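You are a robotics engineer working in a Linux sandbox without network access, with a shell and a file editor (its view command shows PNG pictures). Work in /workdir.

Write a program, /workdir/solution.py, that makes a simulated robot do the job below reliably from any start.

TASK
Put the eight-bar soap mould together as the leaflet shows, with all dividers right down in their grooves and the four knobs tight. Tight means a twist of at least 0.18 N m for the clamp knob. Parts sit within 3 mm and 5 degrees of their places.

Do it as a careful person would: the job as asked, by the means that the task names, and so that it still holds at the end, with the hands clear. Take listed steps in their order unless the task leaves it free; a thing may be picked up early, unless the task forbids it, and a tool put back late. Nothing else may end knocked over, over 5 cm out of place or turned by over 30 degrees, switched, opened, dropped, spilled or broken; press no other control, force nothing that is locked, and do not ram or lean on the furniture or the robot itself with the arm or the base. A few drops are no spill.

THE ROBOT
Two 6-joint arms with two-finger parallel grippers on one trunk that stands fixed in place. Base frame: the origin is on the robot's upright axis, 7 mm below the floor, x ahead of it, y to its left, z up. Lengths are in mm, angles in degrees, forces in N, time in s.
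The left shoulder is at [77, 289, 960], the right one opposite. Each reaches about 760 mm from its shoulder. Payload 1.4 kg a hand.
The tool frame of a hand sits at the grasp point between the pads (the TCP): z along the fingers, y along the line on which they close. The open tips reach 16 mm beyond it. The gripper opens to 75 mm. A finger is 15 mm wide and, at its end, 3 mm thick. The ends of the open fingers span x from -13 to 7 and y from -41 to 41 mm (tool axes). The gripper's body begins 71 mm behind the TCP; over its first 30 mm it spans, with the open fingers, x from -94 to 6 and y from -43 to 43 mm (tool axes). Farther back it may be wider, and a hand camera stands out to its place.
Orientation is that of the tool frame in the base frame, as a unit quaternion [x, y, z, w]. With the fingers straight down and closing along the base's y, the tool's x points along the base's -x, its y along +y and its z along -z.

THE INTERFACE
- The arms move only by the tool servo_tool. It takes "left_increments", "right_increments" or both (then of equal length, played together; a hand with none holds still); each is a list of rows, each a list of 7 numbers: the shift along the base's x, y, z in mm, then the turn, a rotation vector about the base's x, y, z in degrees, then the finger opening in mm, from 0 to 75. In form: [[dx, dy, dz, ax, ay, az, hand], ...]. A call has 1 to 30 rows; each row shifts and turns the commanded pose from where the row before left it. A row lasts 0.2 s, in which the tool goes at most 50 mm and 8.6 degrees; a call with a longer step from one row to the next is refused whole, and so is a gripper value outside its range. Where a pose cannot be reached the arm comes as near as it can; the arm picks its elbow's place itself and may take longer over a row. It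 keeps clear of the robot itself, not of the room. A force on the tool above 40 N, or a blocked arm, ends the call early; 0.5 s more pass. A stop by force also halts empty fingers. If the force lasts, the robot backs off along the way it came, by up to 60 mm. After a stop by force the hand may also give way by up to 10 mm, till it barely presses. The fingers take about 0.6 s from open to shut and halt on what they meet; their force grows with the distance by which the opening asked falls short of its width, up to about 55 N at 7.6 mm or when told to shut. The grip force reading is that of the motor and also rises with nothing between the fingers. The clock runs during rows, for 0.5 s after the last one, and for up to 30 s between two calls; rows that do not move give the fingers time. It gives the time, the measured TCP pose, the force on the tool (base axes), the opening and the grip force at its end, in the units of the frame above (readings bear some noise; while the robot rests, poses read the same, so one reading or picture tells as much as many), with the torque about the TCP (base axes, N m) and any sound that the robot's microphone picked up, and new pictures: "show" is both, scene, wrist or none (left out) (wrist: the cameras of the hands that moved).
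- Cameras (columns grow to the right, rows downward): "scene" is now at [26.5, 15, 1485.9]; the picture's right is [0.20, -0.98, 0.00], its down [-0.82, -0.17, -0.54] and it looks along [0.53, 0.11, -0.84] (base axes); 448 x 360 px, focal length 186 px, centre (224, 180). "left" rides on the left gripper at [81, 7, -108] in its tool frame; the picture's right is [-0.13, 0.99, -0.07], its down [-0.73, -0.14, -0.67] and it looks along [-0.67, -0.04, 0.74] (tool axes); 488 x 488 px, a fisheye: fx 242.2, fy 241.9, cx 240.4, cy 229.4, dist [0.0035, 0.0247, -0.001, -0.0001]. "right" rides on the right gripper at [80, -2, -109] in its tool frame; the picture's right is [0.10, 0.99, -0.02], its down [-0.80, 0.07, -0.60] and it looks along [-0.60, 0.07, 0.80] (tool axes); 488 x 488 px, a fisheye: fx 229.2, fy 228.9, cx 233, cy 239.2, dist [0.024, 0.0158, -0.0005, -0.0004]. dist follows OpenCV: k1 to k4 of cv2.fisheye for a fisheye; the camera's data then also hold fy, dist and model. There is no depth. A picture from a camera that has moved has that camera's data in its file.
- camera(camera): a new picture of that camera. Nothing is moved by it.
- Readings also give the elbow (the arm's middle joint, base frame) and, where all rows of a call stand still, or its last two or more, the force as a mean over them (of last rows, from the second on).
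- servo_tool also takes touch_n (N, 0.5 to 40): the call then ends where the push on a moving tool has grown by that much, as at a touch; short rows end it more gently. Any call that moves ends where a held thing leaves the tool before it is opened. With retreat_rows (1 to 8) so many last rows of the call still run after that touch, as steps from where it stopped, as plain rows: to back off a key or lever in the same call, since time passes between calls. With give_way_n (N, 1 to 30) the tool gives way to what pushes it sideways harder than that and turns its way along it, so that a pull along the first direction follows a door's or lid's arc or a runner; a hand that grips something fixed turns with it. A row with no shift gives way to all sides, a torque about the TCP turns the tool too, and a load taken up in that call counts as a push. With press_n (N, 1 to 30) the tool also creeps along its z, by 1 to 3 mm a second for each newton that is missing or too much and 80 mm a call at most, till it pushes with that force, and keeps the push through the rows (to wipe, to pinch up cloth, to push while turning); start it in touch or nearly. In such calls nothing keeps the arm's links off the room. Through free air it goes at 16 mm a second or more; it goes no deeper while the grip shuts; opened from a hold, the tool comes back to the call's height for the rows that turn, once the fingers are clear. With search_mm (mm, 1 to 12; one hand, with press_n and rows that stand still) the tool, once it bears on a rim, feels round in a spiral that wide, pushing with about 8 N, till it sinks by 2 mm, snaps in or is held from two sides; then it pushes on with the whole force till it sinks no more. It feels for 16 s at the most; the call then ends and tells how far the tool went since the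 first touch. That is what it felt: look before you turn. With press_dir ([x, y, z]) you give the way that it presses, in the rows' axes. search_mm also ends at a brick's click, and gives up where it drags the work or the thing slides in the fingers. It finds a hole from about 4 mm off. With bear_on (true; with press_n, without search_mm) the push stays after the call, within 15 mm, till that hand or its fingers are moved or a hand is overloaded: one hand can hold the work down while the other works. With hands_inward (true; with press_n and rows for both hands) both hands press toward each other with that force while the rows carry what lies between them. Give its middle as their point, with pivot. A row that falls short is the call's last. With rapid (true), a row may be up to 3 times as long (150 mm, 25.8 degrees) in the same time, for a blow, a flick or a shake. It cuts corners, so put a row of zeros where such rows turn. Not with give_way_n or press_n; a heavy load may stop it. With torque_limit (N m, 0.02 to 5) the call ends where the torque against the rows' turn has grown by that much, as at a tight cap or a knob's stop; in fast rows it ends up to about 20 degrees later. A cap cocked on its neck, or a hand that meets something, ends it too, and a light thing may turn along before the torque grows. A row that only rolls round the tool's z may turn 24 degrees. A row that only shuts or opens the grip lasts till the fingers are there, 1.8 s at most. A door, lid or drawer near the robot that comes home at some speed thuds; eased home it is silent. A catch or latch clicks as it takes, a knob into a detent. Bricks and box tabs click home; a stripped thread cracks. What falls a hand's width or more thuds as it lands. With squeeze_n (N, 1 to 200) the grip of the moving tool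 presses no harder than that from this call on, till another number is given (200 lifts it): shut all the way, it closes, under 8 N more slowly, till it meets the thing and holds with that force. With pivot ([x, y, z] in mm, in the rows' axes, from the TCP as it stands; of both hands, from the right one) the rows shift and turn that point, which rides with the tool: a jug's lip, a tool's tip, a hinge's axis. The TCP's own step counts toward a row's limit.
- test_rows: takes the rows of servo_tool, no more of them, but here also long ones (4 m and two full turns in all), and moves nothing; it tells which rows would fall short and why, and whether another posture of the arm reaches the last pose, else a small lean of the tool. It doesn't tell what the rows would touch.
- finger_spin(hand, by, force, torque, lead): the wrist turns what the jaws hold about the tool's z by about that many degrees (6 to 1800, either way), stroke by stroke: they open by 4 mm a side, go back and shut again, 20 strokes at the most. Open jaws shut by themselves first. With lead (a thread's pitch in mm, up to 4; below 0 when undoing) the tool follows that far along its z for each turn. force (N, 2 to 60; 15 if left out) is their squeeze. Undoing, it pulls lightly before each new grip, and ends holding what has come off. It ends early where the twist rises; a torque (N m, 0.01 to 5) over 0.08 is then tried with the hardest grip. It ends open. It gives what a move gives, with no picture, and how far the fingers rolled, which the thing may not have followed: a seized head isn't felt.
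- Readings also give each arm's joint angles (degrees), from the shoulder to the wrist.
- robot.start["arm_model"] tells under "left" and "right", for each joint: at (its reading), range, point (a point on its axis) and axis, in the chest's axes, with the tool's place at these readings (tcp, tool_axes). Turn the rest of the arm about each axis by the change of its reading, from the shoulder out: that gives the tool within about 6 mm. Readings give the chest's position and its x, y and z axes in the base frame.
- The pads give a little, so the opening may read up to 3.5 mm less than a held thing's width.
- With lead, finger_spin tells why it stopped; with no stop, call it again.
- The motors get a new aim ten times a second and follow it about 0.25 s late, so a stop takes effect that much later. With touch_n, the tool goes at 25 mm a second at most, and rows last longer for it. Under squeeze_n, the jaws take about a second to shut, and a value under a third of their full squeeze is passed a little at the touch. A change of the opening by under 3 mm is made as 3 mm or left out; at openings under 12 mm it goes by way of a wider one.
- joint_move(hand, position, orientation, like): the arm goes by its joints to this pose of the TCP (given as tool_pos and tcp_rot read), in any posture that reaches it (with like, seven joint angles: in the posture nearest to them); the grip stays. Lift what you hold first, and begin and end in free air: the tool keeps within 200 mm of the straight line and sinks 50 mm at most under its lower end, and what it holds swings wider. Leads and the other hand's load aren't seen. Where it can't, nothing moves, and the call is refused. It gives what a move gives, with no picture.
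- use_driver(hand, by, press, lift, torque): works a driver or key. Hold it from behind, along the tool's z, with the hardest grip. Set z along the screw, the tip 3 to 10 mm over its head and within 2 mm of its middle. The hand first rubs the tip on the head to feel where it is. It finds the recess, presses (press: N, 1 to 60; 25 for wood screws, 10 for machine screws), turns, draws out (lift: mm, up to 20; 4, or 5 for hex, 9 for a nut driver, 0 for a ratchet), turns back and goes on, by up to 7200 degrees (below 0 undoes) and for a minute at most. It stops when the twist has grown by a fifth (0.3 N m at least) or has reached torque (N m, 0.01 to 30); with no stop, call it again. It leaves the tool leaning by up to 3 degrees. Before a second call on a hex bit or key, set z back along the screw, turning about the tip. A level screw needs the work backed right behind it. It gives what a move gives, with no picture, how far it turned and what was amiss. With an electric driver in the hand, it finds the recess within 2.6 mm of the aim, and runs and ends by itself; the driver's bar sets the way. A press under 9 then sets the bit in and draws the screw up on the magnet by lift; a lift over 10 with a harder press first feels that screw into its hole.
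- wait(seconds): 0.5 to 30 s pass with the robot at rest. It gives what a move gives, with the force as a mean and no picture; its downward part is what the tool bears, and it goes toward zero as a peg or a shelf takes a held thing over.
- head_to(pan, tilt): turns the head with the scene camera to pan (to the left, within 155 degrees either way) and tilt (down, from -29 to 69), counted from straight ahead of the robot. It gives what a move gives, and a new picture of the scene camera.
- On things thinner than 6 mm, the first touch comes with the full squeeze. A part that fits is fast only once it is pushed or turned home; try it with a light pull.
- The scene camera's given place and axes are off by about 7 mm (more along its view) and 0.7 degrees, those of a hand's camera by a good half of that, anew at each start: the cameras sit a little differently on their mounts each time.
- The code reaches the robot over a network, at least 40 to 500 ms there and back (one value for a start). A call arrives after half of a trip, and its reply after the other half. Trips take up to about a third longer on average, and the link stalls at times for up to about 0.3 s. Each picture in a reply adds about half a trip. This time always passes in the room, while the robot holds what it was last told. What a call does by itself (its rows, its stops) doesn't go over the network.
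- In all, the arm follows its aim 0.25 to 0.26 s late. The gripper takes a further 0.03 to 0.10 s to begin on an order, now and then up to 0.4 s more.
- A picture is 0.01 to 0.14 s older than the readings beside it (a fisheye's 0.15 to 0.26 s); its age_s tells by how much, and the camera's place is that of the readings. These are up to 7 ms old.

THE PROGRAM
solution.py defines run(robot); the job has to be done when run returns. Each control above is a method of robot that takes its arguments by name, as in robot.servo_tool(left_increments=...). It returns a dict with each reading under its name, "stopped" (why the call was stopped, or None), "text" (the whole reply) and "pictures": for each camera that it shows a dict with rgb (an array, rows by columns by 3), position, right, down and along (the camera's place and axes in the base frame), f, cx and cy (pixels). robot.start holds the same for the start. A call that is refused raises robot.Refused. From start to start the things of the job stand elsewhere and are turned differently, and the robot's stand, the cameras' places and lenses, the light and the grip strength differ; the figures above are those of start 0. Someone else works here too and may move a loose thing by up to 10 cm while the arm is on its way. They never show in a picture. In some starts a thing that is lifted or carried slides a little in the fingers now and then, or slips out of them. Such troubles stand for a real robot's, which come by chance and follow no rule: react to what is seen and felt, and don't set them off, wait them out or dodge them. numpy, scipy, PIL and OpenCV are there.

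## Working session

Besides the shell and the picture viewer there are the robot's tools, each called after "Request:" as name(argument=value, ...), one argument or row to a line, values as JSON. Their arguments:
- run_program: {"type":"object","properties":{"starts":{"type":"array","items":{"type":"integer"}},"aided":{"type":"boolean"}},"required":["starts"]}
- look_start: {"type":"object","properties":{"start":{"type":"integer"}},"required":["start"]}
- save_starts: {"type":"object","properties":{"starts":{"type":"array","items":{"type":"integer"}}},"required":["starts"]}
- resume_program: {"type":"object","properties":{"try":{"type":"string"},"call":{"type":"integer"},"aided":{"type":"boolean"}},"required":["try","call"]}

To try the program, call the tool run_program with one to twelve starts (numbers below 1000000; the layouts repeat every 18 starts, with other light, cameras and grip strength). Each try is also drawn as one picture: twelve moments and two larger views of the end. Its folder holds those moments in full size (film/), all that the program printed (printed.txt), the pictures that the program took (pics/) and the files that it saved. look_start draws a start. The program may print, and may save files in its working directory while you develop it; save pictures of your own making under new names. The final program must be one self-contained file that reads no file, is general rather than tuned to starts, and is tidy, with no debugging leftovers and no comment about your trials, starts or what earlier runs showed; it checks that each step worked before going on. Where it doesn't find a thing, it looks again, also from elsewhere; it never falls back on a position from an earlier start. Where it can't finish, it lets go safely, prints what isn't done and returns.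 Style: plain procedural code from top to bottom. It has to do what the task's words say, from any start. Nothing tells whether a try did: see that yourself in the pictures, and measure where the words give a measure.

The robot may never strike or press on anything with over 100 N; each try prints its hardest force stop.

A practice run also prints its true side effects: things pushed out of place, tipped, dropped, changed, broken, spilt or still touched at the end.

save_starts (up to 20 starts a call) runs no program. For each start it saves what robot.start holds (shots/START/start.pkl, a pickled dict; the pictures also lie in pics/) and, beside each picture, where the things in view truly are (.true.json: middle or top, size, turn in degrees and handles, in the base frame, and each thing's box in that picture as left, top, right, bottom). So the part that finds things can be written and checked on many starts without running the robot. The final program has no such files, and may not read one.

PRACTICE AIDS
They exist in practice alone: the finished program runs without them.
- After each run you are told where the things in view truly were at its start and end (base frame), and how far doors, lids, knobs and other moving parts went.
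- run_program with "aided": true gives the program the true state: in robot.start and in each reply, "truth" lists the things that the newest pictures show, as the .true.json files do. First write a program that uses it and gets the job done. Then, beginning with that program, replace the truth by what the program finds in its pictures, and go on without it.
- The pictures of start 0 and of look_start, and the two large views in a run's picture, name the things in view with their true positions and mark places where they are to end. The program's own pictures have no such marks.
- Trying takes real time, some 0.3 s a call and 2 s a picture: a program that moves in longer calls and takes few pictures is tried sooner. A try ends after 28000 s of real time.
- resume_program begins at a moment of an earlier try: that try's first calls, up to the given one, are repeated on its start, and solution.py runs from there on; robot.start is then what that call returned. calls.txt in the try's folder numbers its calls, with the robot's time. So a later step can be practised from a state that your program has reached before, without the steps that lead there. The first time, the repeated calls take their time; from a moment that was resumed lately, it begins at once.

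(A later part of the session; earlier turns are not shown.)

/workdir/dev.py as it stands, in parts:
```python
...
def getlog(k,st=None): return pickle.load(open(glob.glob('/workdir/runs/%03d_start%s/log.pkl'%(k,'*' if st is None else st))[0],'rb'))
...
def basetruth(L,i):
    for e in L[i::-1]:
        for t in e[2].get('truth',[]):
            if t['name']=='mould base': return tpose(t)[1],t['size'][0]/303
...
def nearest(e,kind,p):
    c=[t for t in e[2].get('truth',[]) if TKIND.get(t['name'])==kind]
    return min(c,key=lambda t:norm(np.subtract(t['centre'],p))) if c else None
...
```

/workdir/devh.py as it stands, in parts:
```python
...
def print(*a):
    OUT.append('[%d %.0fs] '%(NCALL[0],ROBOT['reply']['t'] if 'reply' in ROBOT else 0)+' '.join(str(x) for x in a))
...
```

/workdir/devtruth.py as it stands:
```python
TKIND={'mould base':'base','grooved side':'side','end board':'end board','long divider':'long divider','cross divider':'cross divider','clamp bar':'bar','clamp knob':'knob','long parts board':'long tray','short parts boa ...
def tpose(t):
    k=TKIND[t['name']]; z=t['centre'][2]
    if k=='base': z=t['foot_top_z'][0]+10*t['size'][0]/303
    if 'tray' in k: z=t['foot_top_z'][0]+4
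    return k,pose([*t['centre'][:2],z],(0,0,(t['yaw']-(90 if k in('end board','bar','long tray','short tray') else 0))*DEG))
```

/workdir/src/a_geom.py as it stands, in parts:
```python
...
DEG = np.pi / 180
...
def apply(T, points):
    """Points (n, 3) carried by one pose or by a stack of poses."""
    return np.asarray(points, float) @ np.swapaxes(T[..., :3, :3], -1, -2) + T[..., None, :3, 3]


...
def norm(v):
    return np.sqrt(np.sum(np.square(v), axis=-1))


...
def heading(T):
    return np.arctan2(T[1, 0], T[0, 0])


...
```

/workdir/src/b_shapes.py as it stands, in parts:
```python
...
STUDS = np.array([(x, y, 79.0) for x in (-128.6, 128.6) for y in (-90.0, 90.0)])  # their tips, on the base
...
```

```bash
cd /workdir && cat src/e_motion.py; python lg.py 15 13 300 700 s | cut -c1-200 | head -120
```

```text
# ---------------------------------------------------------------- keeping clear

def solids(without=()):
    """Boxes to keep clear of: the pose that leads into each one's axes, and its two corners."""
    found = [(np.eye(4), np.array([(-2000, -2000, 0), (2000, 2000, bench() if "base" in BODY else 800)])),
             (np.eye(4), np.array([(-300, -405, 825), (158, 405, 925)])),
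             (np.eye(4), np.array([(-300, -75, 0), (85, 75, 1600)]))]
    for kind, T in layout(without).values():
        extra = np.array([[-12], [12]]) * (kind == "leaflet")
        found += [(inv(T), box * scale() + extra) for box in SHAPE[kind]["solids"]]
    return found


def clearance(middles, radii, boxes, most=40.0):
    """Least gap between the boxes and each set of balls (..., n, 3), counted up to most."""
    points = middles.reshape(-1, 3)
    radii = np.broadcast_to(radii, middles.shape[:-1]).ravel()
    gaps, floor = np.full(len(points), most), points[:, 2] - radii - most
    for back, (low, high) in boxes:
        rise = back[:3, 2]
        near = np.flatnonzero(floor < np.maximum(rise * low, rise * high).sum() - rise @ back[:3, 3])
        beyond = np.abs(apply(back, points[near]) - (low + high) / 2) - (high - low) / 2
        inside = np.minimum(np.maximum(np.maximum(beyond[:, 0], beyond[:, 1]), beyond[:, 2]), 0)
        beyond = np.maximum(beyond, 0)
        gaps[near] = np.minimum(gaps[near], np.sqrt(np.einsum("ij,ij->i", beyond, beyond)) + inside - radii[near])
    return gaps.reshape(middles.shape[:-1]).min(-1)


def ball_gap(middles, radii, other_middles, other_radii):
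    """Least gap between each set of balls (..., n, 3) and one other set."""
    square = (np.sum(middles ** 2, -1)[..., None] + np.sum(other_middles ** 2, -1) - 2 * middles @ other_middles.T)
    return ((np.sqrt(np.abs(square)) - other_radii).min(-1) - radii).min(-1)


def thing_balls(name):
    """Middles, in its own axes, and radii of balls that fill a thing."""
    half = half_size(name)
    radius = min(half.min(), 6.0)
    rows = [np.linspace(radius - h, h - radius, 1 + int(np.ceil((h - radius) / 4))) for h in half]
    middles = np.array(list(itertools.product(*rows)))
    return middles, np.full(len(middles), radius)


def load_of(hand):
    return next((name for name, body in BODY.items() if body["parent"] == hand), None)


def path_clearance(hand, path):
    """Least gap of an arm and its load to all else, in each posture."""
    middles, radii = arm_balls(hand, path, max(ARM[hand]["width"], ARM[hand]["opening"]))
    middles, radii = np.delete(middles, np.s_[-13:-10], -2), np.delete(radii, np.s_[-13:-10])
    load = load_of(hand)
    if load:
        carried, carried_radii = thing_balls(load)
        middles = np.concatenate([middles, apply(tool(hand, path) @ inv(tool(hand)) @ place(load), carried)], -2)
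        radii = np.r_[radii, carried_radii]
    return np.minimum(clearance(middles, radii, solids([load])), ball_gap(middles, radii, *arm_balls(OTHER[hand])) - 10)


# ---------------------------------------------------------------- moving
# The joints stick: each one trails its command by a lag that is learnt for both directions and added to it.

FIRST_LAG = np.array([[-0.35, -1.4, -0.7, -0.7, -0.6, -0.5], [0.35, 0.8, 0.7, 0.7, 0.6, 0.5]]) * DEG
STIFFNESS = np.array([80, 80, 80, 11, 11, 11.0])  # N m a radian


def read_joints(hand, reply):
    return inverse(hand, pose(reply[f"{hand}_tool_pos"], Rotation.from_quat(reply[f"{hand}_tcp_rot"]).as_rotvec()))[0]


def wake(robot):
    ROBOT.update(robot=robot, reply=robot.start)
    for hand, arm in ARM.items():
        read_arm_build(hand, robot.start)
        q, width = read_joints(hand, robot.start), robot.start[f"{hand}_grip_width"]
        arm.update(read=q, command=q, sent=forward(hand, q), way=np.zeros(6), lag=FIRST_LAG.copy(),
                   droop=FIRST_LAG.mean(0), tweak=np.zeros(6), width=width, opening=min(width, 75.0),
                   mount=inv(forward(hand, q)) @ picture_pose(robot.start["pictures"][hand]))


def order(control, **arguments):
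    """Call one of the robot's controls and take in its readings."""
    reply = ROBOT["reply"] = getattr(ROBOT["robot"], control)(**arguments)
    for hand in HANDS:
        note_joints(hand, read_joints(hand, reply))
        ARM[hand]["width"] = reply[f"{hand}_grip_width"]
    return reply


def send(hand, commands, openings=(), **options):
    """Run through joint commands, one a row, the first ones with these openings. Tells whether all of them ran."""
    arm, rows, poses = ARM[hand], [], [ARM[hand]["sent"]]
    units, pace = np.array([1, 1, 1, DEG, DEG, DEG]), 3 if options.get("rapid") else 1
    for command, opening in itertools.zip_longest(commands, openings, fillvalue=arm["opening"]):
        step = gap(poses[-1], forward(hand, command)) / units
        parts = 1 + int(max(norm(step[:3]) / 48, norm(step[3:]) / 8.4) / pace)
        step = np.round(step / parts, 1)
        for _ in range(parts):
            rows.append([*map(float, step), float(opening)])
            poses.append(nudge(poses[-1], step * units))
    for first in range(0, len(rows), 30):
        reply = order("servo_tool", **{f"{hand}_increments": rows[first:first + 30]}, **options)
        sent, done = where_it_ended(hand, reply, poses[first:first + 31])
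        arm.update(sent=sent, command=inverse(hand, sent)[0])
        if load_of(hand) and not still_holds(hand):
            raise Trouble(f"the {load_of(hand)} slipped out of the fingers")
        if not done:
            return False
    arm["command"] = commands[-1]
    return True


def where_it_ended(hand, reply, poses):
    """The commanded pose after a call that was to go through these poses, and whether it ran to its end."""
    short = re.search(r"out of reach.*row (\d+):.*short by ([\d.]+) mm and ([\d.]+) deg", reply["text"])
    if short and not reply["stopped"]:
        before, after = poses[int(short[1]) - 1:][:2]
        step = gap(after, before)
        share = (float(short[2]) + float(short[3])) / (norm(step[:3]) + norm(step[3:]) / DEG + 1e-6)
        return nudge(after, step * min(share, 1)), False
    if reply["stopped"] or "out of reach" in reply["text"]:
        return forward(hand, ARM[hand]["read"]), False
    return poses[-1], True


def still_holds(hand):
    return ARM[hand]["width"] > 0.4 * ARM[hand]["held width"]


def bend_for(hand, q, force):
    """By how much the commands must lead the joints for the tool to push with that force."""
    frames = arm_frames(hand, q)
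    points, axes = joint_lines(hand, frames)
    return np.cross(axes, frames[-1][..., None, :3, 3] - points) @ np.asarray(force, float) / 1000 / STIFFNESS


def follow(hand, path, extra=0.0, **options):
    """Go through true joint angles, one set a row, and come to rest. extra is added to the commands."""
    arm = ARM[hand]
    last, way = joints(hand), arm["way"]
    lead = np.clip(arm["command"] - arm["read"], *arm["lag"])
    commands = []
    for q in path:
        moving, rising = np.abs(q - last) > 0.12 * DEG, q > last
        moving |= (q - last) * way > 0
        way = np.where(moving, np.where(rising, 1, -1), way)
        lead = np.where(moving, np.where(rising, arm["lag"][1], arm["lag"][0]), lead)
        last = np.where(moving, q, last)
        commands.append(last - joint_error(hand, last - MEAN[SLOT[hand, "offset"]], way) + lead)
    commands = np.array(commands) + extra
    return send(hand, [*commands, commands[-1]], **options)


def tremble(hand, path, sizes, extra=0.0):
    """Go through true joint angles with a tremor, of these sizes against the lag, that keeps the joints free."""
    arm = ARM[hand]
    swing = np.diff(FIRST_LAG, axis=0)[0] / 2 * [RNG.choice((-1, 1)), 1, -1, 1, RNG.choice((-1, 1)), 1]
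    middle = path - joint_error(hand, path - MEAN[SLOT[hand, "offset"]], 0) + arm["droop"] + arm["tweak"] + extra
    done = send(hand, [*(middle + np.outer(sizes * (-1.0) ** np.arange(len(path)), swing)), middle[-1]])
    arm["way"] = np.zeros(6)
    slot = SLOT[hand, "wobble"]
    COV[slot, slot] += np.diag(0.25 * MEAN[SLOT[hand, "play"]] ** 2)
    return done


def ease_to(hand, T):
    """Bring the tool to a pose close by with a fading tremor, and learn from what is left."""
    arm, q = ARM[hand], postures(hand, [T])
    if tremble(hand, np.repeat(q, 10, 0), np.linspace(1.8, 0.4, 10)):
        arm["tweak"] = np.clip(arm["tweak"] + 0.45 * np.clip(q[0] - joints(hand), -DEG, DEG), -0.7 * DEG, 0.7 * DEG)
        arm["droop"] = np.clip(arm["droop"] + 0.15 * arm["tweak"], *(0.7 * FIRST_LAG))
        arm["tweak"] *= 0.85


def learn_lag(hand, step):
    """After a free move that ended with this step of the joints."""
    arm = ARM[hand]
    for joint in np.flatnonzero(np.abs(step) > 0.4 * DEG):
        side = int(step[joint] > 0)
        miss = arm["command"][joint] - arm["read"][joint] - arm["lag"][side, joint]
        arm["lag"][side, joint] += 0.3 * np.clip(miss, -0.5 * DEG, 0.5 * DEG)


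def eased(rows):
    """Shares of the way for a move that would take so many rows at full speed, with a soft start and stop."""
    speeds = np.ones(int(rows) + 3)
    speeds[:2] *= (0.25, 0.7)
    speeds[-3:] *= (0.75, 0.4, 0.12)
    return np.cumsum(speeds) / speeds.sum()


def postures(hand, poses):
    """Joint angles for tool poses, kept within the joints' limits."""
    limits = ARM[hand]["limits"] + MEAN[SLOT[hand, "offset"]][:, None]
    q, room = reach(hand, np.array(poses))
    if room.min() < -3 * DEG:
        raise Trouble("the arm does not reach that far")
    return np.clip(q, limits[:, 0] + 1.3 * DEG, limits[:, 1] - 1.3 * DEG)


def glide(hand, T, speed=15.0, free=True):
    """Move the tool along a straight line, by speed mm a row."""
    start = tool(hand)
    step = gap(start, T)
    shares = eased(max(norm(step[:3]), 200 * norm(step[3:])) / speed)
    path = postures(hand, [nudge(start, step * share) for share in shares])
    done = follow(hand, path)
    if done and free:
        learn_lag(hand, path[-1] - path[-3])
    return done


def lift(hand, height, speed=12.0):
    """Go straight up by height, or as far as the arm can."""
    start = tool(hand)
    heights = np.linspace(0, height, 12)[1:]
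    within = np.cumprod(reach(hand, np.array([shift(z=h) @ start for h in heights]))[1] > -DEG).sum()
    return glide(hand, shift(z=heights[max(within - 1, 0)]) @ start, speed)


def sweep(hand, a, b):
    """Rows that a move by the joints takes at full speed."""
    poses = forward(hand, np.linspace(a, b, 5))
    steps = np.array([gap(*pair) for pair in zip(poses, poses[1:])])
    return 4 * max(norm(steps[:, :3]).max() / 42, norm(steps[:, 3:]).max() / (7.8 * DEG))


def route(hand, goal):
    """Postures by which the arm gets to goal with the best gap to everything."""
    start = joints(hand)
    limits = ARM[hand]["limits"] + MEAN[SLOT[hand, "offset"]][:, None]
    ends = path_clearance(hand, np.array([start, goal]))
    rise = np.array([0, -1, 0.3, 0.3, 0, 0]) * DEG
    detours = [[]] + [via for k in (6, 12, 20, 30)
                      for via in ([(start + goal) / 2 + k * rise], [start + k * rise, goal + k * rise])]
    detours += [[end + RNG.uniform(0, 35) * rise + RNG.normal(size=6) * 15 * DEG for end in (start, goal)]
                for _ in range(40)]
    best = (-np.inf, None)
    for detour in detours:
        stops = [start, *(np.clip(q, limits[:, 0] + 4 * DEG, limits[:, 1] - 4 * DEG) for q in detour), goal]
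        path = np.vstack([np.linspace(a, b, 3 + int(3 * sweep(hand, a, b))) for a, b in zip(stops, stops[1:])])
        wanted = np.minimum(22, np.minimum(ends[0] + 60 * norm(path - start), ends[1] + 60 * norm(path - goal)) - 2)
        spare = (path_clearance(hand, path) - wanted).min()
        if spare > best[0]:
            best = (spare, stops)
        if spare >= 0:
            break
    if best[0] < -12:
        raise Trouble("there is no clear way for the arm")
    return best[1]


def travel(hand, goal):
    """Go by the joints to a posture, round whatever is in the way."""
    stops = route(hand, goal)
    ARM[hand]["tweak"] = np.zeros(6)
    for a, b in zip(stops, stops[1:]):
        if not follow(hand, a + np.outer(eased(sweep(hand, a, b)), b - a)):
            raise Trouble("the arm was stopped on its way")


def park(hand, aside=0.0):
    goal = reach(hand, hand_pose((245, 470 * SIGN[hand], 990), 30 * DEG * SIGN[hand], 10 * DEG))[0]
    goal[0] += aside * SIGN[hand]
    if np.abs(goal - joints(hand)).max() > 8 * DEG:
        travel(hand, goal)


def trim(hand, T, within, span=15.0, tries=3):
    """Correct the tool till points span mm ahead and behind are level with T's to within so many mm."""
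    probes = [(-span, 0, 20), (span, 0, 20)]
    for attempt in range(tries + 1):
        miss = norm((apply(tool(hand), probes) - apply(T, probes)) * [1, 1, 0.4]).max()
        if miss < within or attempt == tries:
            return miss
        ease_to(hand, T)


def set_fingers(hand, opening, **options):
    ARM[hand]["opening"] = float(np.clip(opening, 0, 75))
    send(hand, [ARM[hand]["command"]] * 2, **options)


def close_gently(hand, width):
    """Shut the fingers in small steps on something that wide, so that they do not knock it."""
    openings = np.arange(width - 2.9, ARM[hand]["width"] - 3.2, 3.2)[::-1]
    openings = openings[openings > 3.2]
    ARM[hand]["opening"] = 0.0
    send(hand, [ARM[hand]["command"]] * (len(openings) + 3), openings, squeeze_n=200)


def relax(hand):
    """Stop pushing."""
    follow(hand, [joints(hand)])


def back_off(hand):
    """Get a hand clear of whatever it is close to: upward, or back along its fingers."""
    relax(hand)
    if path_clearance(hand, joints(hand)[None])[0] > 20:
        return
    if not load_of(hand):
        set_fingers(hand, ARM[hand]["width"] + 12)
    start = tool(hand)
    ways = [UP, unit(UP - start[:3, 2]), -start[:3, 2]]
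    paths = [reach(hand, np.array([pose(way * length) @ start for length in range(10, 61, 10)])) for way in ways]
    best = np.argmax([path_clearance(hand, q).mean() + 500 * min(room.min(), 0) for q, room in paths] + 8 * UP[::-1])
    glide(hand, pose(60 * ways[best]) @ start, 8, free=False)


def snapshot_of(camera):
    return make_view(camera, ROBOT["robot"].camera(camera=camera)["pictures"][camera])


def look(camera):
    """Take a picture and learn from it."""
    return study(snapshot_of(camera))

309/724s seat_part l B1
323/756s check_seated B1
324/756s take B2 l
333/776s seat_part l B2
346/806s check_seated B2
347/806s recheck_dividers 1.0
347/806s search_for knob
347/806s search_at 0.5
356/824s take K1 l
366/849s seat_part l K1
377/876s tighten K1
    #386 18 [-0.03, 0.01, -0.01] [0.2, 0.7, -0.5] 27.8
    #391 18 [0.04, 0.09, 0.02] [6.0, -2.7, -0.3] 27.0
    #396 18 [0.02, 0.13, 0.0] [0.1, 1.1, 0.3] 27.8
    #401 18 [-0.11, -0.18, -0.04] [-3.6, 0.0, 1.8] 27.2
    #407 18 [0.04, -0.08, 0.07] [-2.6, 1.1, -0.2] 27.8
    #412 18 [-0.14, -0.06, 0.02] [3.8, -2.5, 0.4] 27.2
    #417 18 [0.05, 0.12, 0.06] [1.3, -1.8, -0.1] 27.5
    #422 18 [0.1, 0.03, -0.02] [-1.4, 1.2, 0.4] 27.5
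    #427 18 [-0.09, -0.1, 0.19] [1.0, -1.0, 0.0] 27.2
    #432 18 [0.09, -0.04, -0.03] [3.0, -1.0, 3.1] 27.2 STOP
    #433 5 [0.04, 0.09, 0.21] [-0.8, 1.3, 0.1] 27.5
    #434 5 [0.0, 0.0, 0.08] [-4.2, 2.6, 0.3] 27.5
    #438 18 [0.09, 0.0, -0.05] [4.1, -1.2, 2.1] 27.5 STOP
    #439 5 [0.13, 0.05, 0.13] [-3.1, 1.9, 0.2] 27.8
    #440 5 [0.0, -0.04, 0.14] [2.1, -0.1, -0.8] 27.2
    #441 5 [-0.17, 0.0, 0.19] [-0.7, 1.3, 1.0] 27.0
    #442 5 [-0.11, -0.01, 0.15] [-4.8, 1.9, -0.4] 27.5
    #443 5 [-0.07, -0.01, 0.08] [-4.3, 2.4, -0.2] 27.5
    #448 18 [0.09, 0.04, -0.02] [4.2, -1.4, 3.2] 27.0 STOP
    #449 5 [0.06, 0.08, 0.19] [-2.3, 1.9, -0.2] 27.5
    #450 5 [-0.06, -0.1, 0.11] [-3.9, 2.1, 0.1] 27.5
    #456 18 [0.03, 0.05, -0.06] [4.4, 0.4, 2.5] 27.2 STOP
    #457 5 [-0.09, -0.02, 0.14] [-3.2, 3.3, 1.7] 27.5
    #458 5 [0.11, 0.12, 0.1] [-3.1, 0.5, 0.7] 27.5
    #463 18 [0.1, -0.06, -0.08] [3.2, -0.7, 2.4] 27.5 STOP
    #464 5 [-0.08, -0.07, 0.21] [-4.7, 2.5, -0.5] 27.8
    #465 5 [0.06, 0.03, 0.1] [-1.6, 0.7, 0.5] 27.5
    #470 18 [0.09, 0.04, -0.02] [1.3, -1.2, 3.3] 27.0 STOP
    #471 5 [0.01, 0.03, 0.11] [-1.9, 1.5, -1.3] 27.5
    #472 5 [0.06, 0.06, 0.09] [-3.2, 1.0, -0.4] 27.5
    #476 18 [-0.03, 0.05, 0.16] [4.0, -1.9, 0.8] 27.5
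    #482 18 [0.07, 0.05, -0.04] [3.6, -2.0, 2.2] 27.2 STOP
    #483 5 [-0.04, 0.05, 0.15] [-3.0, 2.1, 0.8] 27.5
    #484 5 [0.02, 0.13, 0.08] [-4.1, 1.6, -0.1] 27.5
    #489 18 [-0.03, -0.13, -0.04] [3.1, -0.4, 2.7] 27.5 STOP
    #490 5 [-0.06, 0.13, 0.08] [-3.3, 0.5, 0.0] 27.8
    #491 5 [0.0, 0.23, 0.07] [-2.0, -0.3, -0.5] 27.2
491/1172s Trouble: the Kdoes not come tight
495/1178s tighten K1
    #505 18 [0.03, -0.11, 0.01] [2.0, -1.5, 2.8] 27.2 STOP
    #506 5 [0.01, 0.01, 0.21] [-4.0, -0.4, -0.5] 27.8
    #507 5 [0.03, 0.0, 0.16] [-1.9, -1.8, 0.3] 27.5
    #508 5 [0.04, 0.19, 0.13] [-3.1, -0.6, -0.2] 27.2
    #509 5 [0.07, 0.12, 0.14] [-2.9, 0.2, 0.5] 27.8
    #510 5 [-0.02, 0.02, 0.14] [-5.4, 1.3, 0.1] 27.5
    #511 5 [-0.04, -0.07, 0.21] [-3.9, 0.8, -0.5] 27.0
    #515 18 [0.1, 0.02, -0.06] [2.1, -0.8, 4.1] 27.2 STOP
    #516 5 [0.0, 0.08, 0.24] [-2.3, -0.9, -0.5] 27.5
    #517 5 [-0.02, -0.07, 0.13] [-3.6, -1.4, 0.6] 27.5
    #518 5 [-0.04, 0.18, 0.11] [-3.6, -0.9, -0.1] 27.2
    #522 18 [0.02, -0.05, 0.0] [-0.5, 0.6, -0.5] 0.0 STOP !!#522 15 (l hand): the held thing l the tool']
    #528 5 [-0.07, -0.01, 0.18] [-6.4, 3.3, 0.7] 27.8
    #529 5 [-0.07, -0.08, 0.11] [-6.9, 4.4, 0.3] 27.2
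    #534 18 [0.08, 0.06, -0.04] [3.3, -1.0, 2.4] 27.2 STOP
    #535 5 [0.03, 0.16, 0.1] [-2.0, -0.6, -1.1] 27.5
    #536 5 [-0.03, -0.08, 0.12] [-1.5, -2.6, -0.2] 27.2
    #537 5 [-0.01, 0.1, 0.12] [-0.2, -0.5, 0.9] 27.2
    #538 5 [-0.11, -0.09, 0.15] [-5.5, 0.1, -0.3] 27.8
    #539 5 [-0.1, -0.05, 0.11] [-5.4, 0.6, 0.7] 27.5
    #544 18 [0.0, -0.08, -0.05] [-7.0, 3.0, -0.8] 0.0 STOP !!#544 8 (l hand): the held thing l the tool']
    #545 5 [-0.03, -0.1, 0.02] [3.0, 0.0, 0.1] 0.0
    #546 5 [0.01, -0.05, 0.03] [6.7, -2.3, 0.9] 0.0
    #551 18 [-0.07, -0.06, -0.07] [4.8, -1.2, 2.2] 27.2 STOP
    #552 5 [-0.04, 0.06, 0.27] [-4.5, 1.1, 0.6] 27.5
    #553 5 [-0.21, -0.13, 0.15] [-5.8, 2.1, 0.1] 27.8
    #554 5 [-0.1, 0.04, 0.18] [-1.2, 0.6, 2.3] 27.2
    #555 5 [-0.11, -0.04, 0.27] [-2.3, 2.1, -0.4] 27.5
    #556 5 [0.04, 0.01, 0.18] [-0.8, 0.5, 0.5] 27.5
    #557 5 [0.1, 0.0, 0.07] [2.5, 0.3, 1.6] 27.2
    #562 18 [0.07, 0.01, 0.0] [3.4, -0.5, 3.4] 27.5 STOP
    #563 5 [-0.01, 0.06, 0.12] [-1.4, 1.2, 0.2] 27.5
    #564 5 [-0.04, 0.0, 0.14] [-6.8, 2.6, 0.1] 27.5
    #565 5 [0.05, 0.09, 0.18] [0.8, 0.9, 0.4] 27.0
    #566 5 [0.03, 0.05, 0.15] [-4.1, 1.8, 0.1] 27.5
    #567 5 [0.11, 0.13, 0.09] [-3.4, 1.8, 0.6] 27.2
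    #571 18 [0.11, 0.05, 0.27] [4.1, -1.9, -0.2] 27.0
    #576 18 [0.13, 0.03, -0.04] [3.6, -1.0, 1.9] 27.2 STOP
    #577 5 [-0.02, -0.04, 0.19] [-3.4, 1.9, 0.2] 27.5
    #578 5 [0.02, -0.01, 0.08] [-1.8, 1.6, 0.4] 27.5
    #583 18 [-0.13, 0.01, 0.01] [2.5, -0.8, 0.9] 27.5 STOP
    #584 5 [-0.1, -0.02, 0.11] [-7.1, 3.7, 0.5] 27.8
    #585 5 [-0.2, 0.02, 0.04] [4.8, -0.5, 0.2] 27.2
    #590 18 [0.02, -0.03, -0.03] [3.1, 0.0, 4.2] 27.2 STOP
    #591 5 [0.04, 0.06, 0.19] [-2.3, 1.5, 0.3] 27.5
    #592 5 [0.02, 0.02, 0.1] [-2.5, 1.5, 0.5] 27.5
    #596 18 [-0.01, -0.07, -0.09] [2.7, -1.8, 0.9] 27.8 STOP
    #597 5 [0.05, 0.02, 0.16] [0.8, 0.9, 0.1] 27.5
    #598 5 [0.03, 0.1, 0.15] [1.4, 1.7, 0.7] 27.0
    #599 5 [0.05, 0.02, 0.2] [-2.4, 1.3, 0.6] 27.5
    #600 5 [0.0, -0.03, 0.12] [-2.9, 2.2, 0.8] 27.5
    #601 5 [-0.22, -0.05, 0.11] [-5.2, 2.4, -0.6] 27.0
    #607 18 [-0.22, -0.02, -0.04] [3.8, -0.2, 0.4] 27.5 STOP
    #608 5 [-0.07, -0.12, 0.22] [-5.1, 1.9, 0.8] 27.8
    #609 5 [-0.16, -0.08, 0.13] [-5.9, 2.0, 2.2] 27.2
    #610 5 [-0.06, 0.09, 0.28] [0.8, 0.1, 0.1] 27.5
    #611 5 [0.05, -0.03, 0.25] [-2.3, 1.6, 0.3] 27.8
    #612 5 [0.04, 0.03, 0.11] [3.1, 0.0, 0.7] 27.2
    #617 18 [0.02, 0.03, -0.01] [3.4, -0.6, 3.6] 27.5 STOP
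    #618 5 [0.02, 0.12, 0.06] [2.3, 1.0, -1.0] 27.5
    #619 5 [0.03, 0.12, 0.05] [-2.8, 2.3, 1.1] 27.2
    #624 18 [0.0, 0.06, -0.13] [6.5, -1.3, 1.2] 27.0 STOP
    #625 5 [-0.01, -0.02, 0.21] [-2.6, 1.4, 0.0] 27.5
    #626 5 [0.06, 0.02, 0.09] [-2.9, 2.0, -0.5] 27.5
    #630 18 [-0.02, -0.14, -0.03] [3.7, -0.5, 1.5] 27.5 STOP
    #631 5 [-0.1, -0.14, 0.17] [-4.4, 2.0, 0.1] 27.5
    #632 5 [-0.07, -0.15, 0.12] [-4.1, 1.5, 0.3] 27.2
    #633 5 [-0.05, -0.03, 0.27] [5.3, -0.3, -0.7] 27.0
    #634 5 [0.09, -0.02, 0.19] [-1.9, 2.1, 0.0] 27.5
```

```bash
cd /workdir && cat dev.py && python - <<'E'
from dev import *
L=getlog(15,13)
for i in (377,386,427,432,433,434,438,439,440,441,442,443,448,449,450,456,463,470,491):
    r=L[i][2]
    B,s=basetruth(L,i)
    ks=[t for t in r.get('truth',[]) if 'knob' in t['name']]
    tp=np.array(r['left_tool_pos'])
    k=min(ks,key=lambda t:norm(np.array(t['centre'])-tp)) if ks else None
    R=Rotation.from_quat(r['left_tcp_rot']).as_matrix()
    print(i,L[i][0],B[:3,3],round(heading(B)/DEG,1),'tool',tp,round(np.arctan2(-R[0,1],R[1,1])/DEG),'lean',round(np.arccos(-R[2,2])/DEG),k and {a:b for a,b in k.items() if a not in('box','name','size')})
print(L[432][2]['text'])
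E
```

```text
# loads the source modules into one namespace for offline work
import os
os.environ.setdefault('OPENBLAS_NUM_THREADS','1')
import glob,pickle,time,sys
for _f in sorted(glob.glob('/workdir/src/*.py')): exec(compile(open(_f).read(),_f,'exec'))
from tools_view import load,truth,save,up,grid,plot
np.set_printoptions(precision=2,suppress=True,linewidth=200)
exec(open('/workdir/devtruth.py').read())
def draw(view,k=1.6,things=None,crop=330):
    im=up(view['picture']['rgb'],k).copy(); things=things or layout()
    fr=up(view['free'].astype(np.uint8),k); im[cv2.morphologyEx(fr,cv2.MORPH_GRADIENT,np.ones((2,2)))>0]=(0,0,255)
    for n,(kind,T) in things.items():
        e=in_room(seen_edges(view,kind,T,[t for m,t in things.items() if m!=n]),T)
        if not len(e): continue
        for u,ok in zip(edge_pixels(view,e)[0],backed(view,e)): cv2.circle(im,(int(((u[0]+.5)*k-.5)*8),int(((u[1]+.5)*k-.5)*8)),7,(0,255,0) if ok else (255,0,0),-1,cv2.LINE_AA,3)
    return im if view['camera']=='scene' else im[:int(crop*k)][::-1,::-1]
COV0=COV.copy()
def reset():
    COV[:]=COV0; MEAN[:]=0; BODY.clear(); WHITE.clear()
import zlib
def getlog(k,st=None): return pickle.load(open(glob.glob('/workdir/runs/%03d_start%s/log.pkl'%(k,'*' if st is None else st))[0],'rb'))
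def restore(b):
    s=pickle.loads(zlib.decompress(b)); n=len(s['MEAN']); MEAN[:]=0; COV[:]=0; MEAN[:n]=s['MEAN']; COV[:n,:n]=s['COV']; BODY.clear(); BODY.update(s['BODY']); ROBOT.update(s['ROBOT']); WHITE.update(s.get('WHITE',{})); LAST_SEEN.update(s.get('LAST_SEEN',{}))
    for h in HANDS: ARM[h].clear(); ARM[h].update(s['ARM'][h])
def moves(L):
    class R: start=L[0][2]
    wake(R); C={h:forward(h,ARM[h]['read']) for h in HANDS}; Q={h:ARM[h]['read'] for h in HANDS}; out=[]
    for i,e in enumerate(L):
        n,k,r=e[:3]
        if n!='servo_tool': continue
        for h in HANDS:
            if h+'_increments' in k:
                c=[C[h]]
                for row in k[h+'_increments']: c.append(nudge(c[-1],np.array(row[:6])*[1,1,1,DEG,DEG,DEG]))
                C[h]=c[-1]; q=read_joints(h,r); p,a=joint_lines(h,arm_frames(h,q)); tcp=forward(h,q)[:3,3]
                tau=np.cross(a,tcp-p)@r[h+'_force']/1000+a@r[h+'_wrist_torque']
                out.append(dict(i=i,h=h,c=inverse(h,np.array(c))[0]/DEG,q0=Q[h]/DEG,q1=q/DEG,tau=tau,r=r))
            Q[h]=read_joints(h,r)
    return out
def scat(sets,lim,w=330,title='',ylim=None):
    im=np.full((w,w,3),255,np.uint8); ylim=ylim or lim; f=lambda x,y:(int(w/2+x/lim*w/2),int(w/2-y/ylim*w/2))
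    for g in np.arange(-10,10.1,.5): cv2.line(im,f(g,-ylim),f(g,ylim),(225,)*3 if g else (0,0,0)); cv2.line(im,f(-lim,g),f(lim,g),(225,)*3 if g else (0,0,0))
    for (X,Y),c in zip(sets,[(255,0,0),(0,150,0),(0,0,255),(200,0,200)]):
        for x,y in zip(X,Y): cv2.circle(im,f(np.clip(x,-lim*.98,lim*.98),y),2,c,-1)
    cv2.putText(im,title,(5,14),0,.5,(0,0,0)); cv2.rectangle(im,(0,0),(w-1,w-1),(0,0,0)); return im
def relook(L,i,learn=True):
    n,k,r,sn=L[i]; restore(sn); c=k.get('camera','scene'); v=make_view(c,r['pictures'][c])
    return study(v) if learn else v
def raw(L,i): return L[i][2]['pictures'][L[i][1].get('camera','scene')]['rgb']
def sub(f,a,b,n=1):
    f=glob.glob('/workdir/src/%s*'%f)[0] if len(f)==1 else f
    s=open(f).read(); assert s.count(a)>=1,(f,a); open(f,'w').write(s.replace(a,b,n))
def alltruth(L,upto=40):
    out=[]
    for e in L[:upto]:
        for t in e[2].get('truth',[]):
            if not any(o['name']==t['name'] and norm(np.subtract(o['centre'],t['centre']))<6 for o in out): out.append(t)
    return out
def replay(L):
    """yields (i,camera,picture) while following the readings"""
    class R: start=L[0][2]
    reset(); wake(R)
    for i,e in enumerate(L):
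        n,k,r=e[:3]
        if n=='servo_tool':
            ROBOT['reply']=r
            for h in HANDS: note_joints(h,read_joints(h,r)); ARM[h]['width']=r[h+'_grip_width']
        if n=='camera': yield i,k['camera'],r['pictures'][k['camera']]
SETS=[(13,s) for s in (180,181,183,184,185,188,189,190,194,195)]+[(12,0),(12,1),(12,2)]
def track(L,kinds,a=0,b=99999,tol=0.9):
    """prints each new true place of these kinds"""
    seen=[]
    for i,e in enumerate(L):
        if e[0] not in('camera','start'): continue
        for t in e[2].get('truth',[]):
            k=TKIND.get(t['name'])
            if k in kinds and not any(o['name']==t['name'] and norm(np.r_[np.subtract(o['centre'],t['centre'])*(.4,.4,1),np.subtract(o['foot_top_z'],t['foot_top_z'])*.5])<tol for o in seen):
                seen.append(t)
                if a<=i<=b: print('#%d'%i,k[:5],np.round(t['centre'],1),t['foot_top_z'],int(t['yaw']),end='; ')
    print()
def basetruth(L,i):
    for e in L[i::-1]:
        for t in e[2].get('truth',[]):
            if t['name']=='mould base': return tpose(t)[1],t['size'][0]/303
def onbase(L,a,b,kinds=None,every=False):
    """true poses in the base's axes (nominal mm) of parts over the base, whenever they change"""
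    last=[];lb=None
    for i in range(a,min(b,len(L))):
        e=L[i]; B,s=basetruth(L,i); o=[]
        for t in e[2].get('truth',[]):
            k=TKIND.get(t['name']); p=apply(inv(B),[t['centre']])[0]/s
            if k in (kinds or SEATS) and abs(p[0])<170 and abs(p[1])<130:
                o.append((k[0].upper(),np.r_[p[:2],p[2]-SEATS[k][0][2,3],(t['yaw']-heading(B)/DEG+45)%90-45 if k!='knob' else 0,t['tilt']]))
        new=[x for x in o if not any(y[0]==x[0] and np.abs(x[1]-y[1]).max()<1.6 for y in last)]
        mv=lb is not None and norm(gap(lb,B)*[1,1,1,60,60,60])>1.6
        if lb is None or mv: lb=B
        rows=e[1].get('left_increments',e[1].get('right_increments',[]))
        if (new or mv) and i>a: print('#%d(%d)'%(i,len(rows)),*['%s[%.0f %.0f %.0f y%.0f t%.0f]'%(x[0],*x[1]) for x in new],'base%s'%B[:2,3] if mv else '',end='| ')
        last=[y for y in last if not any(y[0]==x[0] and norm(x[1][:2]-y[1][:2])<20 for x in new)]+new
    print('\n')
def state_at(L,i):
    """belief just after call i, from the last picture before it"""
    j=max(k for k in range(i+1) if L[k][0]=='camera'); v=relook(L,j)
    for e in L[j+1:i+1]:
        ROBOT['reply']=e[2]
        for h in HANDS: note_joints(h,read_joints(h,e[2])); ARM[h]['width']=e[2][h+'_grip_width']
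    return v
def events(k,st,word):
    import re
    return [(int(m[1]),m[2]) for m in (re.match(r'\[(\d+) \d+s\] %s ?(.*)'%word,l) for l in open('/workdir/runs/%03d_start%d/out.txt'%(k,st))) if m]
def nearest(e,kind,p):
    c=[t for t in e[2].get('truth',[]) if TKIND.get(t['name'])==kind]
    return min(c,key=lambda t:norm(np.subtract(t['centre'],p))) if c else None
def cams(L,a=0,b=99999): return [k for k in range(a,min(b,len(L))) if L[k][0]=='camera']
377 servo_tool [365.   227.   741.21] -70.0 tool [483.6 141.8 885.7] -87 lean 0 {'centre': [483.0, 145.0, 815.0], 'yaw': 6.0, 'tilt': 0, 'foot_top_z': [807.0, 824.0]}
386 servo_tool [365.   227.   741.21] -70.0 tool [486.9 144.5 825.2] -133 lean 1 {'centre': [483.0, 145.0, 815.0], 'yaw': 138.0, 'tilt': 0, 'foot_top_z': [807.0, 823.0]}
427 servo_tool [365.   227.   741.21] -70.0 tool [487.1 143.5 820.6] -131 lean 1 {'centre': [483.0, 144.0, 810.0], 'yaw': 130.0, 'tilt': 0, 'foot_top_z': [802.0, 819.0]}
432 servo_tool [365.   227.   741.21] -70.0 tool [481.5 140.4 822.8] 77 lean 1 {'centre': [483.0, 144.0, 810.0], 'yaw': 127.0, 'tilt': 0, 'foot_top_z': [802.0, 819.0]}
433 servo_tool [365.   227.   741.21] -70.0 tool [479.6 138.5 822.3] 68 lean 1 {'centre': [483.0, 144.0, 810.0], 'yaw': 125.0, 'tilt': 0, 'foot_top_z': [802.0, 819.0]}
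434 servo_tool [365.   227.   741.21] -70.0 tool [479.6 140.  822.6] 58 lean 1 {'centre': [483.0, 144.0, 810.0], 'yaw': 125.0, 'tilt': 0, 'foot_top_z': [802.0, 819.0]}
438 servo_tool [365.   227.   741.21] -70.0 tool [479.4 140.1 821.4] 40 lean 0 {'centre': [483.0, 144.0, 810.0], 'yaw': 123.0, 'tilt': 0, 'foot_top_z': [802.0, 819.0]}
439 servo_tool [365.   227.   741.21] -70.0 tool [478.7 139.8 821.3] 32 lean 1 {'centre': [483.0, 144.0, 810.0], 'yaw': 123.0, 'tilt': 0, 'foot_top_z': [802.0, 819.0]}
440 servo_tool [365.   227.   741.21] -70.0 tool [480.5 141.  821.7] 21 lean 1 {'centre': [483.0, 144.0, 810.0], 'yaw': 123.0, 'tilt': 0, 'foot_top_z': [802.0, 819.0]}
441 servo_tool [365.   227.   741.21] -70.0 tool [481.3 141.4 821.4] 12 lean 1 {'centre': [483.0, 144.0, 810.0], 'yaw': 122.0, 'tilt': 0, 'foot_top_z': [802.0, 819.0]}
442 servo_tool [365.   227.   741.21] -70.0 tool [479.9 141.5 821.1] 2 lean 1 {'centre': [483.0, 144.0, 810.0], 'yaw': 121.0, 'tilt': 0, 'foot_top_z': [802.0, 819.0]}
443 servo_tool [365.   227.   741.21] -70.0 tool [480.2 141.7 820.9] -8 lean 1 {'centre': [483.0, 144.0, 810.0], 'yaw': 121.0, 'tilt': 0, 'foot_top_z': [802.0, 819.0]}
448 servo_tool [365.   227.   741.21] -70.0 tool [482.2 143.9 823.1] 71 lean 0 {'centre': [483.0, 144.0, 810.0], 'yaw': 121.0, 'tilt': 0, 'foot_top_z': [802.0, 819.0]}
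449 servo_tool [365.   227.   741.21] -70.0 tool [479.9 140.7 823.3] 62 lean 1 {'centre': [483.0, 144.0, 810.0], 'yaw': 121.0, 'tilt': 0, 'foot_top_z': [802.0, 819.0]}
450 servo_tool [365.   227.   741.21] -70.0 tool [479.6 139.8 823. ] 52 lean 1 {'centre': [483.0, 144.0, 810.0], 'yaw': 120.0, 'tilt': 0, 'foot_top_z': [802.0, 819.0]}
456 servo_tool [365.   227.   741.21] -70.0 tool [482.2 143.7 824.4] 69 lean 0 {'centre': [483.0, 144.0, 810.0], 'yaw': 120.0, 'tilt': 0, 'foot_top_z': [802.0, 819.0]}
463 servo_tool [365.   227.   741.21] -70.0 tool [479.5 140.2 822.8] 38 lean 0 {'centre': [483.0, 144.0, 810.0], 'yaw': 120.0, 'tilt': 0, 'foot_top_z': [802.0, 819.0]}
470 servo_tool [365.   227.   741.21] -70.0 tool [482.  143.6 821.7] 69 lean 0 {'centre': [483.0, 144.0, 810.0], 'yaw': 119.0, 'tilt': 0, 'foot_top_z': [802.0, 819.0]}
491 servo_tool [364.   227.   741.21] -70.0 tool [480.8 141.1 822.9] 71 lean 1 {'centre': [483.0, 144.0, 810.0], 'yaw': 112.0, 'tilt': 0, 'foot_top_z': [802.0, 819.0]}
t: 1045.2
left_tool_pos: [481.5, 140.4, 822.8]
left_tcp_rot: [-0.621, 0.784, -0.002, -0.005]
left_force: [3.0, -1.0, 3.1]
left_wrist_torque: [0.09, -0.04, -0.03]
left_grip_width: 27.2
left_grip_force: 15.1
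left_joint angles: [14.9, 45.7, 0.0, 76.9, 57.5, 89.4, 91.7]
left_elbow: [262.0, 246.1, 1144.0]
right_tool_pos: [256.6, -474.4, 995.8]
right_tcp_rot: [0.265, 0.957, -0.03, 0.113]
right_force: [0.3, 0.3, -1.1]
right_wrist_torque: [0.0, -0.01, 0.01]
right_grip_width: 74.5
right_grip_force: 0.1
right_joint angles: [-41.5, -4.7, 0.0, 104.6, 66.9, 87.5, -10.2]
right_elbow: [59.0, -298.9, 1223.2]
left joints allow a turn about the tool's z of: [220.0, -20.0]
chest position: [-0.1, 0.1, 960.0]
chest axes: [[1.0, 0.0, 0.0001], [0.0, 1.0, 0.0], [-0.0001, 0.0, 1.0]]
head pan, tilt: [7.9, 55.9]
stopped in row 3 (left hand): the torque grew by the amount asked; the commanded pose is now the measured one
```

```bash
cd /workdir && python lg.py 15 0 380 1200 | cut -c1-3000; python lg.py 15 0 590 620 sl | cut -c1-200; python - <<'E'
from dev import *
L=getlog(15,0)
for i in range(606,626):
    r=L[i][2]
    B,s=basetruth(L,i)
    h='left' if 'left_increments' in L[i][1] else 'right'
    ks=[t for t in r.get('truth',[]) if 'knob' in t['name']]
    tp=np.array(r[h+'_tool_pos'])
    k=min(ks,key=lambda t:norm(np.array(t['centre'])-tp)) if ks else None
    R=Rotation.from_quat(r[h+'_tcp_rot']).as_matrix()
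    print(i,L[i][0],h,B[:3,3],round(heading(B)/DEG,1),'tool',tp,round(np.arctan2(-R[0,1],R[1,1])/DEG),'lean',round(np.arccos(-R[2,2])/DEG),r[h+'_grip_width'],r[h+'_joint angles'],k and k['centre'])
E
```

```text
; 386/810s take B1 l; 395/827s seat_part l B1; 408/853s check_seated B1; 409/853s take B2 l; 418/869s seat_part l B2; 433/901s check_seated B2; 434/901s recheck_dividers 1.0; 434/901s take K1 r; 444/928s seat_part r K1; 455/950s tighten K1; 545/1141s recheck_dividers 1.0; 545/1141s check_seated X1; 546/1141s press_on X1 1.0 12.0; 557/1163s press_on X1 -1.0 18.0; 569/1192s press_on X1 1.0 24.0; 580/1218s take K2 r; 591/1245s seat_part r K2; 602/1268s tighten K2 !!#613heard: thud']; 616/1296s Trouble: the fingers did not close on the knob; 619/1300s Trouble: the arm does not reach that far; 622/1303s Trouble: the arm does not reach that far; 625/1307s Trouble: the arm does not reach that far; 628/1310s Trouble: the arm does not reach that far; 631/1313s Trouble: the arm does not reach that far; 635/1319s tighten K2; 645/1334s Trouble: the K2 is not in its seat; 647/1336s search_for knob; 647/1336s search_at 0.5; 655/1349s take K3 l; 668/1382s seat_part l K3; 689/1434s inspect_load l; 703/1473s Trouble: the Kdid not go in; 707/1480s seat_part l K3; 726/1524s inspect_load l; 742/1566s Trouble: the Kdid not go in; 746/1572s put_away l; 753/1586s Trouble: there is no way to get a Kto its seat; 755/1588s search_for knob; 755/1588s search_at 0.5; 766/1609s take K4 r; 777/1634s seat_part r K4; 789/1660s tighten K4; 869/1853s recheck_dividers 1.0; 869/1853s check_seated X1; 872/1856s press_on X1 -0.1 12.0; 880/1870s check_seated X2; 883/1873s check_seated X3; 884/1873s press_on X3 -0.9 12.0; 896/1903s press_on X3 1.0 18.0; 907/1928s take K3 l; 918/1950s seat_part l K3; 932/1979s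 tighten K3; 997/2139s recheck_dividers 1.0; 997/2139s check_seated X2; 1000/2143s press_on X2 1.0 12.0; 1009/2161s take K2 r; 1012/2170s Trouble: the Kis the other way round; 1014/2173s search_for knob; 1014/2173s search_at 0.5; 1023/2187s take K2 r; 1035/2215s hand_over r K2; 1048/2249s seat_part l K2; 1059/2273s tighten K2; 1167/2499s real 4755 cpu 151

    #591 r bae:0.31/241 si1:0.64/118 ba2:0.73/183 si2:0.66/62 cr1:0.73/66 kn1:0.70/66 kn4:0.55/74 kn3:0.65/71 kn2:0.87/45 held [-0.3 0.2 12.5 -0. -14.4 -0.2] w29.6
591/1245s seat_part r K2
    #593 r bae:0.59/208 ba1:0.83/118 si1:0.68/173 lor:0.91/139 ba2:0.85/144 si2:0.52/77 cr1:0.90/136 cr2:0.87/143 cr3:0.83/138 en2:0.72/69 kn2:0.78/45 held [-0.5 0.2 12.4 -0. -15. -0.2] w29.6
    #596 r bae:0.79/185 ba1:0.82/108 si1:0.75/178 lor:0.92/135 ba2:0.88/129 cr1:0.89/133 cr2:0.85/136 cr3:0.96/92 en2:0.75/65 kn2:0.80/44 held [-0.5 0.2 12.3 -0. -15.3 -0.2] w29.6
    #598 r bae:0.76/173 ba1:0.83/105 si1:0.74/178 lor:0.94/129 ba2:0.87/110 cr1:0.91/132 cr2:0.69/134 cr3:0.95/87 kn2:0.75/44 held [-0.3 0.2 12.2 -0. -15.2 -0.2] w29.8
602/1268s tighten K2
    #604 r bae:0.69/183 ba1:0.85/99 si1:0.75/167 lor:0.92/133 ba2:0.90/112 cr1:0.89/122 cr2:0.90/124 cr3:0.95/80 kn2:0.78/73
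    #609 r bae:0.65/315 si1:0.64/96 ba2:0.82/120 kn2:0.63/73
    #612 17 [0.01, -0.02, 0.05] [-4.3, -2.4, -0.3] 29.8 !!#613heard: thud']
616/1296s Trouble: the fingers did not close on the knob
619/1300s Trouble: the arm does not reach that far
606 servo_tool right [423.  66. 757.] -88.0 tool [513.  -57.8 851.5] 29 lean 12 43.7 [27.6, 63.3, 0.0, 36.5, 68.3, 88.1, -0.6] [517.0, -60.0, 837.0]
607 servo_tool right [423.  66. 757.] -88.0 tool [513.  -57.8 851.6] 29 lean 12 43.7 [27.6, 63.3, 0.0, 36.5, 68.3, 88.1, -0.6] [517.0, -60.0, 837.0]
608 servo_tool right [423.  66. 757.] -88.0 tool [516.  -59.5 844.1] 133 lean 11 43.7 [29.0, 63.5, 0.0, 37.6, 79.8, 79.2, -104.2] [517.0, -60.0, 837.0]Traceback (most recent call last):
  File "<stdin>", line 8, in <module>
KeyError: 'right_tool_pos'
```

```bash
cd /workdir && cat >> dev.py <<'E'
def trace(L,a,b,kind,step=1):
    for i in range(a,min(b,len(L)),step):
        r=L[i][2]
        if L[i][0]!='servo_tool': continue
        h='left' if 'left_increments' in L[i][1] else 'right'; tp=np.array(r[h+'_tool_pos']); k=nearest(L[i],kind,tp)
        R=Rotation.from_quat(r[h+'_tcp_rot']).as_matrix()
        print(i,h[0],len(L[i][1][h+'_increments']),tp.round().astype(int),'y%d l%d w%.1f'%(np.arctan2(-R[0,1],R[1,1])/DEG,np.arccos(-R[2,2])/DEG,r[h+'_grip_width']),'F',np.round(r[h+'_force']).astype(int),k and (np.round(k['centre']).astype(int).tolist(),int(k['yaw']),k['tilt']))
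E
python - <<'E'
from dev import *
L=getlog(15,0)
trace(L,594,626,'knob')
B,s=basetruth(L,600); print(apply(B,STUDS*s),s)
E
```

```text
594 r 8 [516 -55 869] y31 l16 w29.6 F [4 2 1] ([517, -60, 853], -58, 1)
595 r 11 [517 -57 868] y31 l16 w29.6 F [1 1 0] ([517, -59, 852], -59, 1)
597 r 30 [516 -57 853] y31 l17 w29.8 F [-2  0 -1] ([517, -60, 837], -58, 0)
599 r 2 [516 -57 853] y31 l17 w29.8 F [-3  0 -1] ([517, -60, 837], -58, 0)
600 r 2 [516 -57 852] y31 l17 w39.7 F [-1 -1  0] ([517, -60, 837], -58, 0)
601 r 8 [517 -59 909] y31 l16 w39.7 F [-4 -2 -2] ([517, -60, 837], -58, 0)
602 r 2 [517 -59 909] y31 l16 w74.6 F [-2 -1 -1] ([517, -60, 837], -58, 0)
603 r 5 [517 -56 863] y28 l13 w74.6 F [-1 -1  0] ([517, -60, 837], -58, 0)
605 r 4 [512 -56 863] y28 l11 w43.7 F [-5 -2  0] ([517, -60, 837], -58, 0)
606 r 5 [513 -58 852] y28 l11 w43.7 F [-2 -1 -1] ([517, -60, 837], -58, 0)
607 r 2 [513 -58 852] y28 l11 w43.7 F [-2 -1 -1] ([517, -60, 837], -58, 0)
608 r 9 [516 -60 844] y132 l10 w43.7 F [-2 -2  0] ([517, -60, 837], -58, 0)
610 r 11 [519 -58 851] y132 l11 w43.7 F [5 3 0] ([517, -60, 837], -58, 0)
611 r 2 [521 -58 854] y132 l11 w29.8 F [2 2 0] ([519, -59, 847], -59, 1)
612 r 17 [518 -58 853] y-77 l7 w29.8 F [-4 -2  0] ([519, -64, 845], 91, 1)
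613 r 2 [519 -57 855] y-78 l6 w43.7 F [-6 -2 -2] ([543, -103, 760], 22, 161)
614 r 14 [518 -59 845] y132 l10 w43.7 F [4 1 1] ([543, -103, 760], 22, 161)
615 r 11 [518 -61 846] y132 l11 w43.7 F [ 0 -1  0] ([543, -103, 760], 22, 161)
616 r 2 [518 -59 846] y132 l11 w5.3 F [-2  0 -1] ([543, -103, 760], 22, 161)
617 l 2 [230 468 993] y34 l6 w75.0 F [0 0 0] ([337, -65, 831], 38, 0)
618 r 2 [518 -59 847] y132 l11 w5.3 F [6 4 3] ([543, -103, 760], 22, 161)
619 r 2 [518 -59 846] y133 l11 w17.3 F [2 0 0] ([543, -103, 760], 22, 161)
620 l 2 [230 468 993] y34 l6 w75.0 F [ 2  0 -1] ([337, -65, 831], 38, 0)
621 r 2 [517 -60 841] y132 l11 w17.3 F [3 2 0] ([543, -103, 760], 22, 161)
622 r 2 [517 -60 841] y132 l11 w29.3 F [-2 -1 -1] ([543, -103, 760], 22, 161)
623 l 2 [230 468 993] y34 l6 w75.0 F [-1  0 -1] ([337, -65, 831], 38, 0)
624 r 2 [517 -60 841] y133 l11 w29.3 F [8 5 2] ([543, -103, 760], 22, 161)
625 r 2 [516 -60 840] y133 l11 w41.3 F [2 1 0] ([543, -103, 760], 22, 161)
[[328.57 191.38 836.  ]
 [508.46 197.66 836.  ]
 [337.54 -65.66 836.  ]
 [517.43 -59.38 836.  ]] 1.0
```

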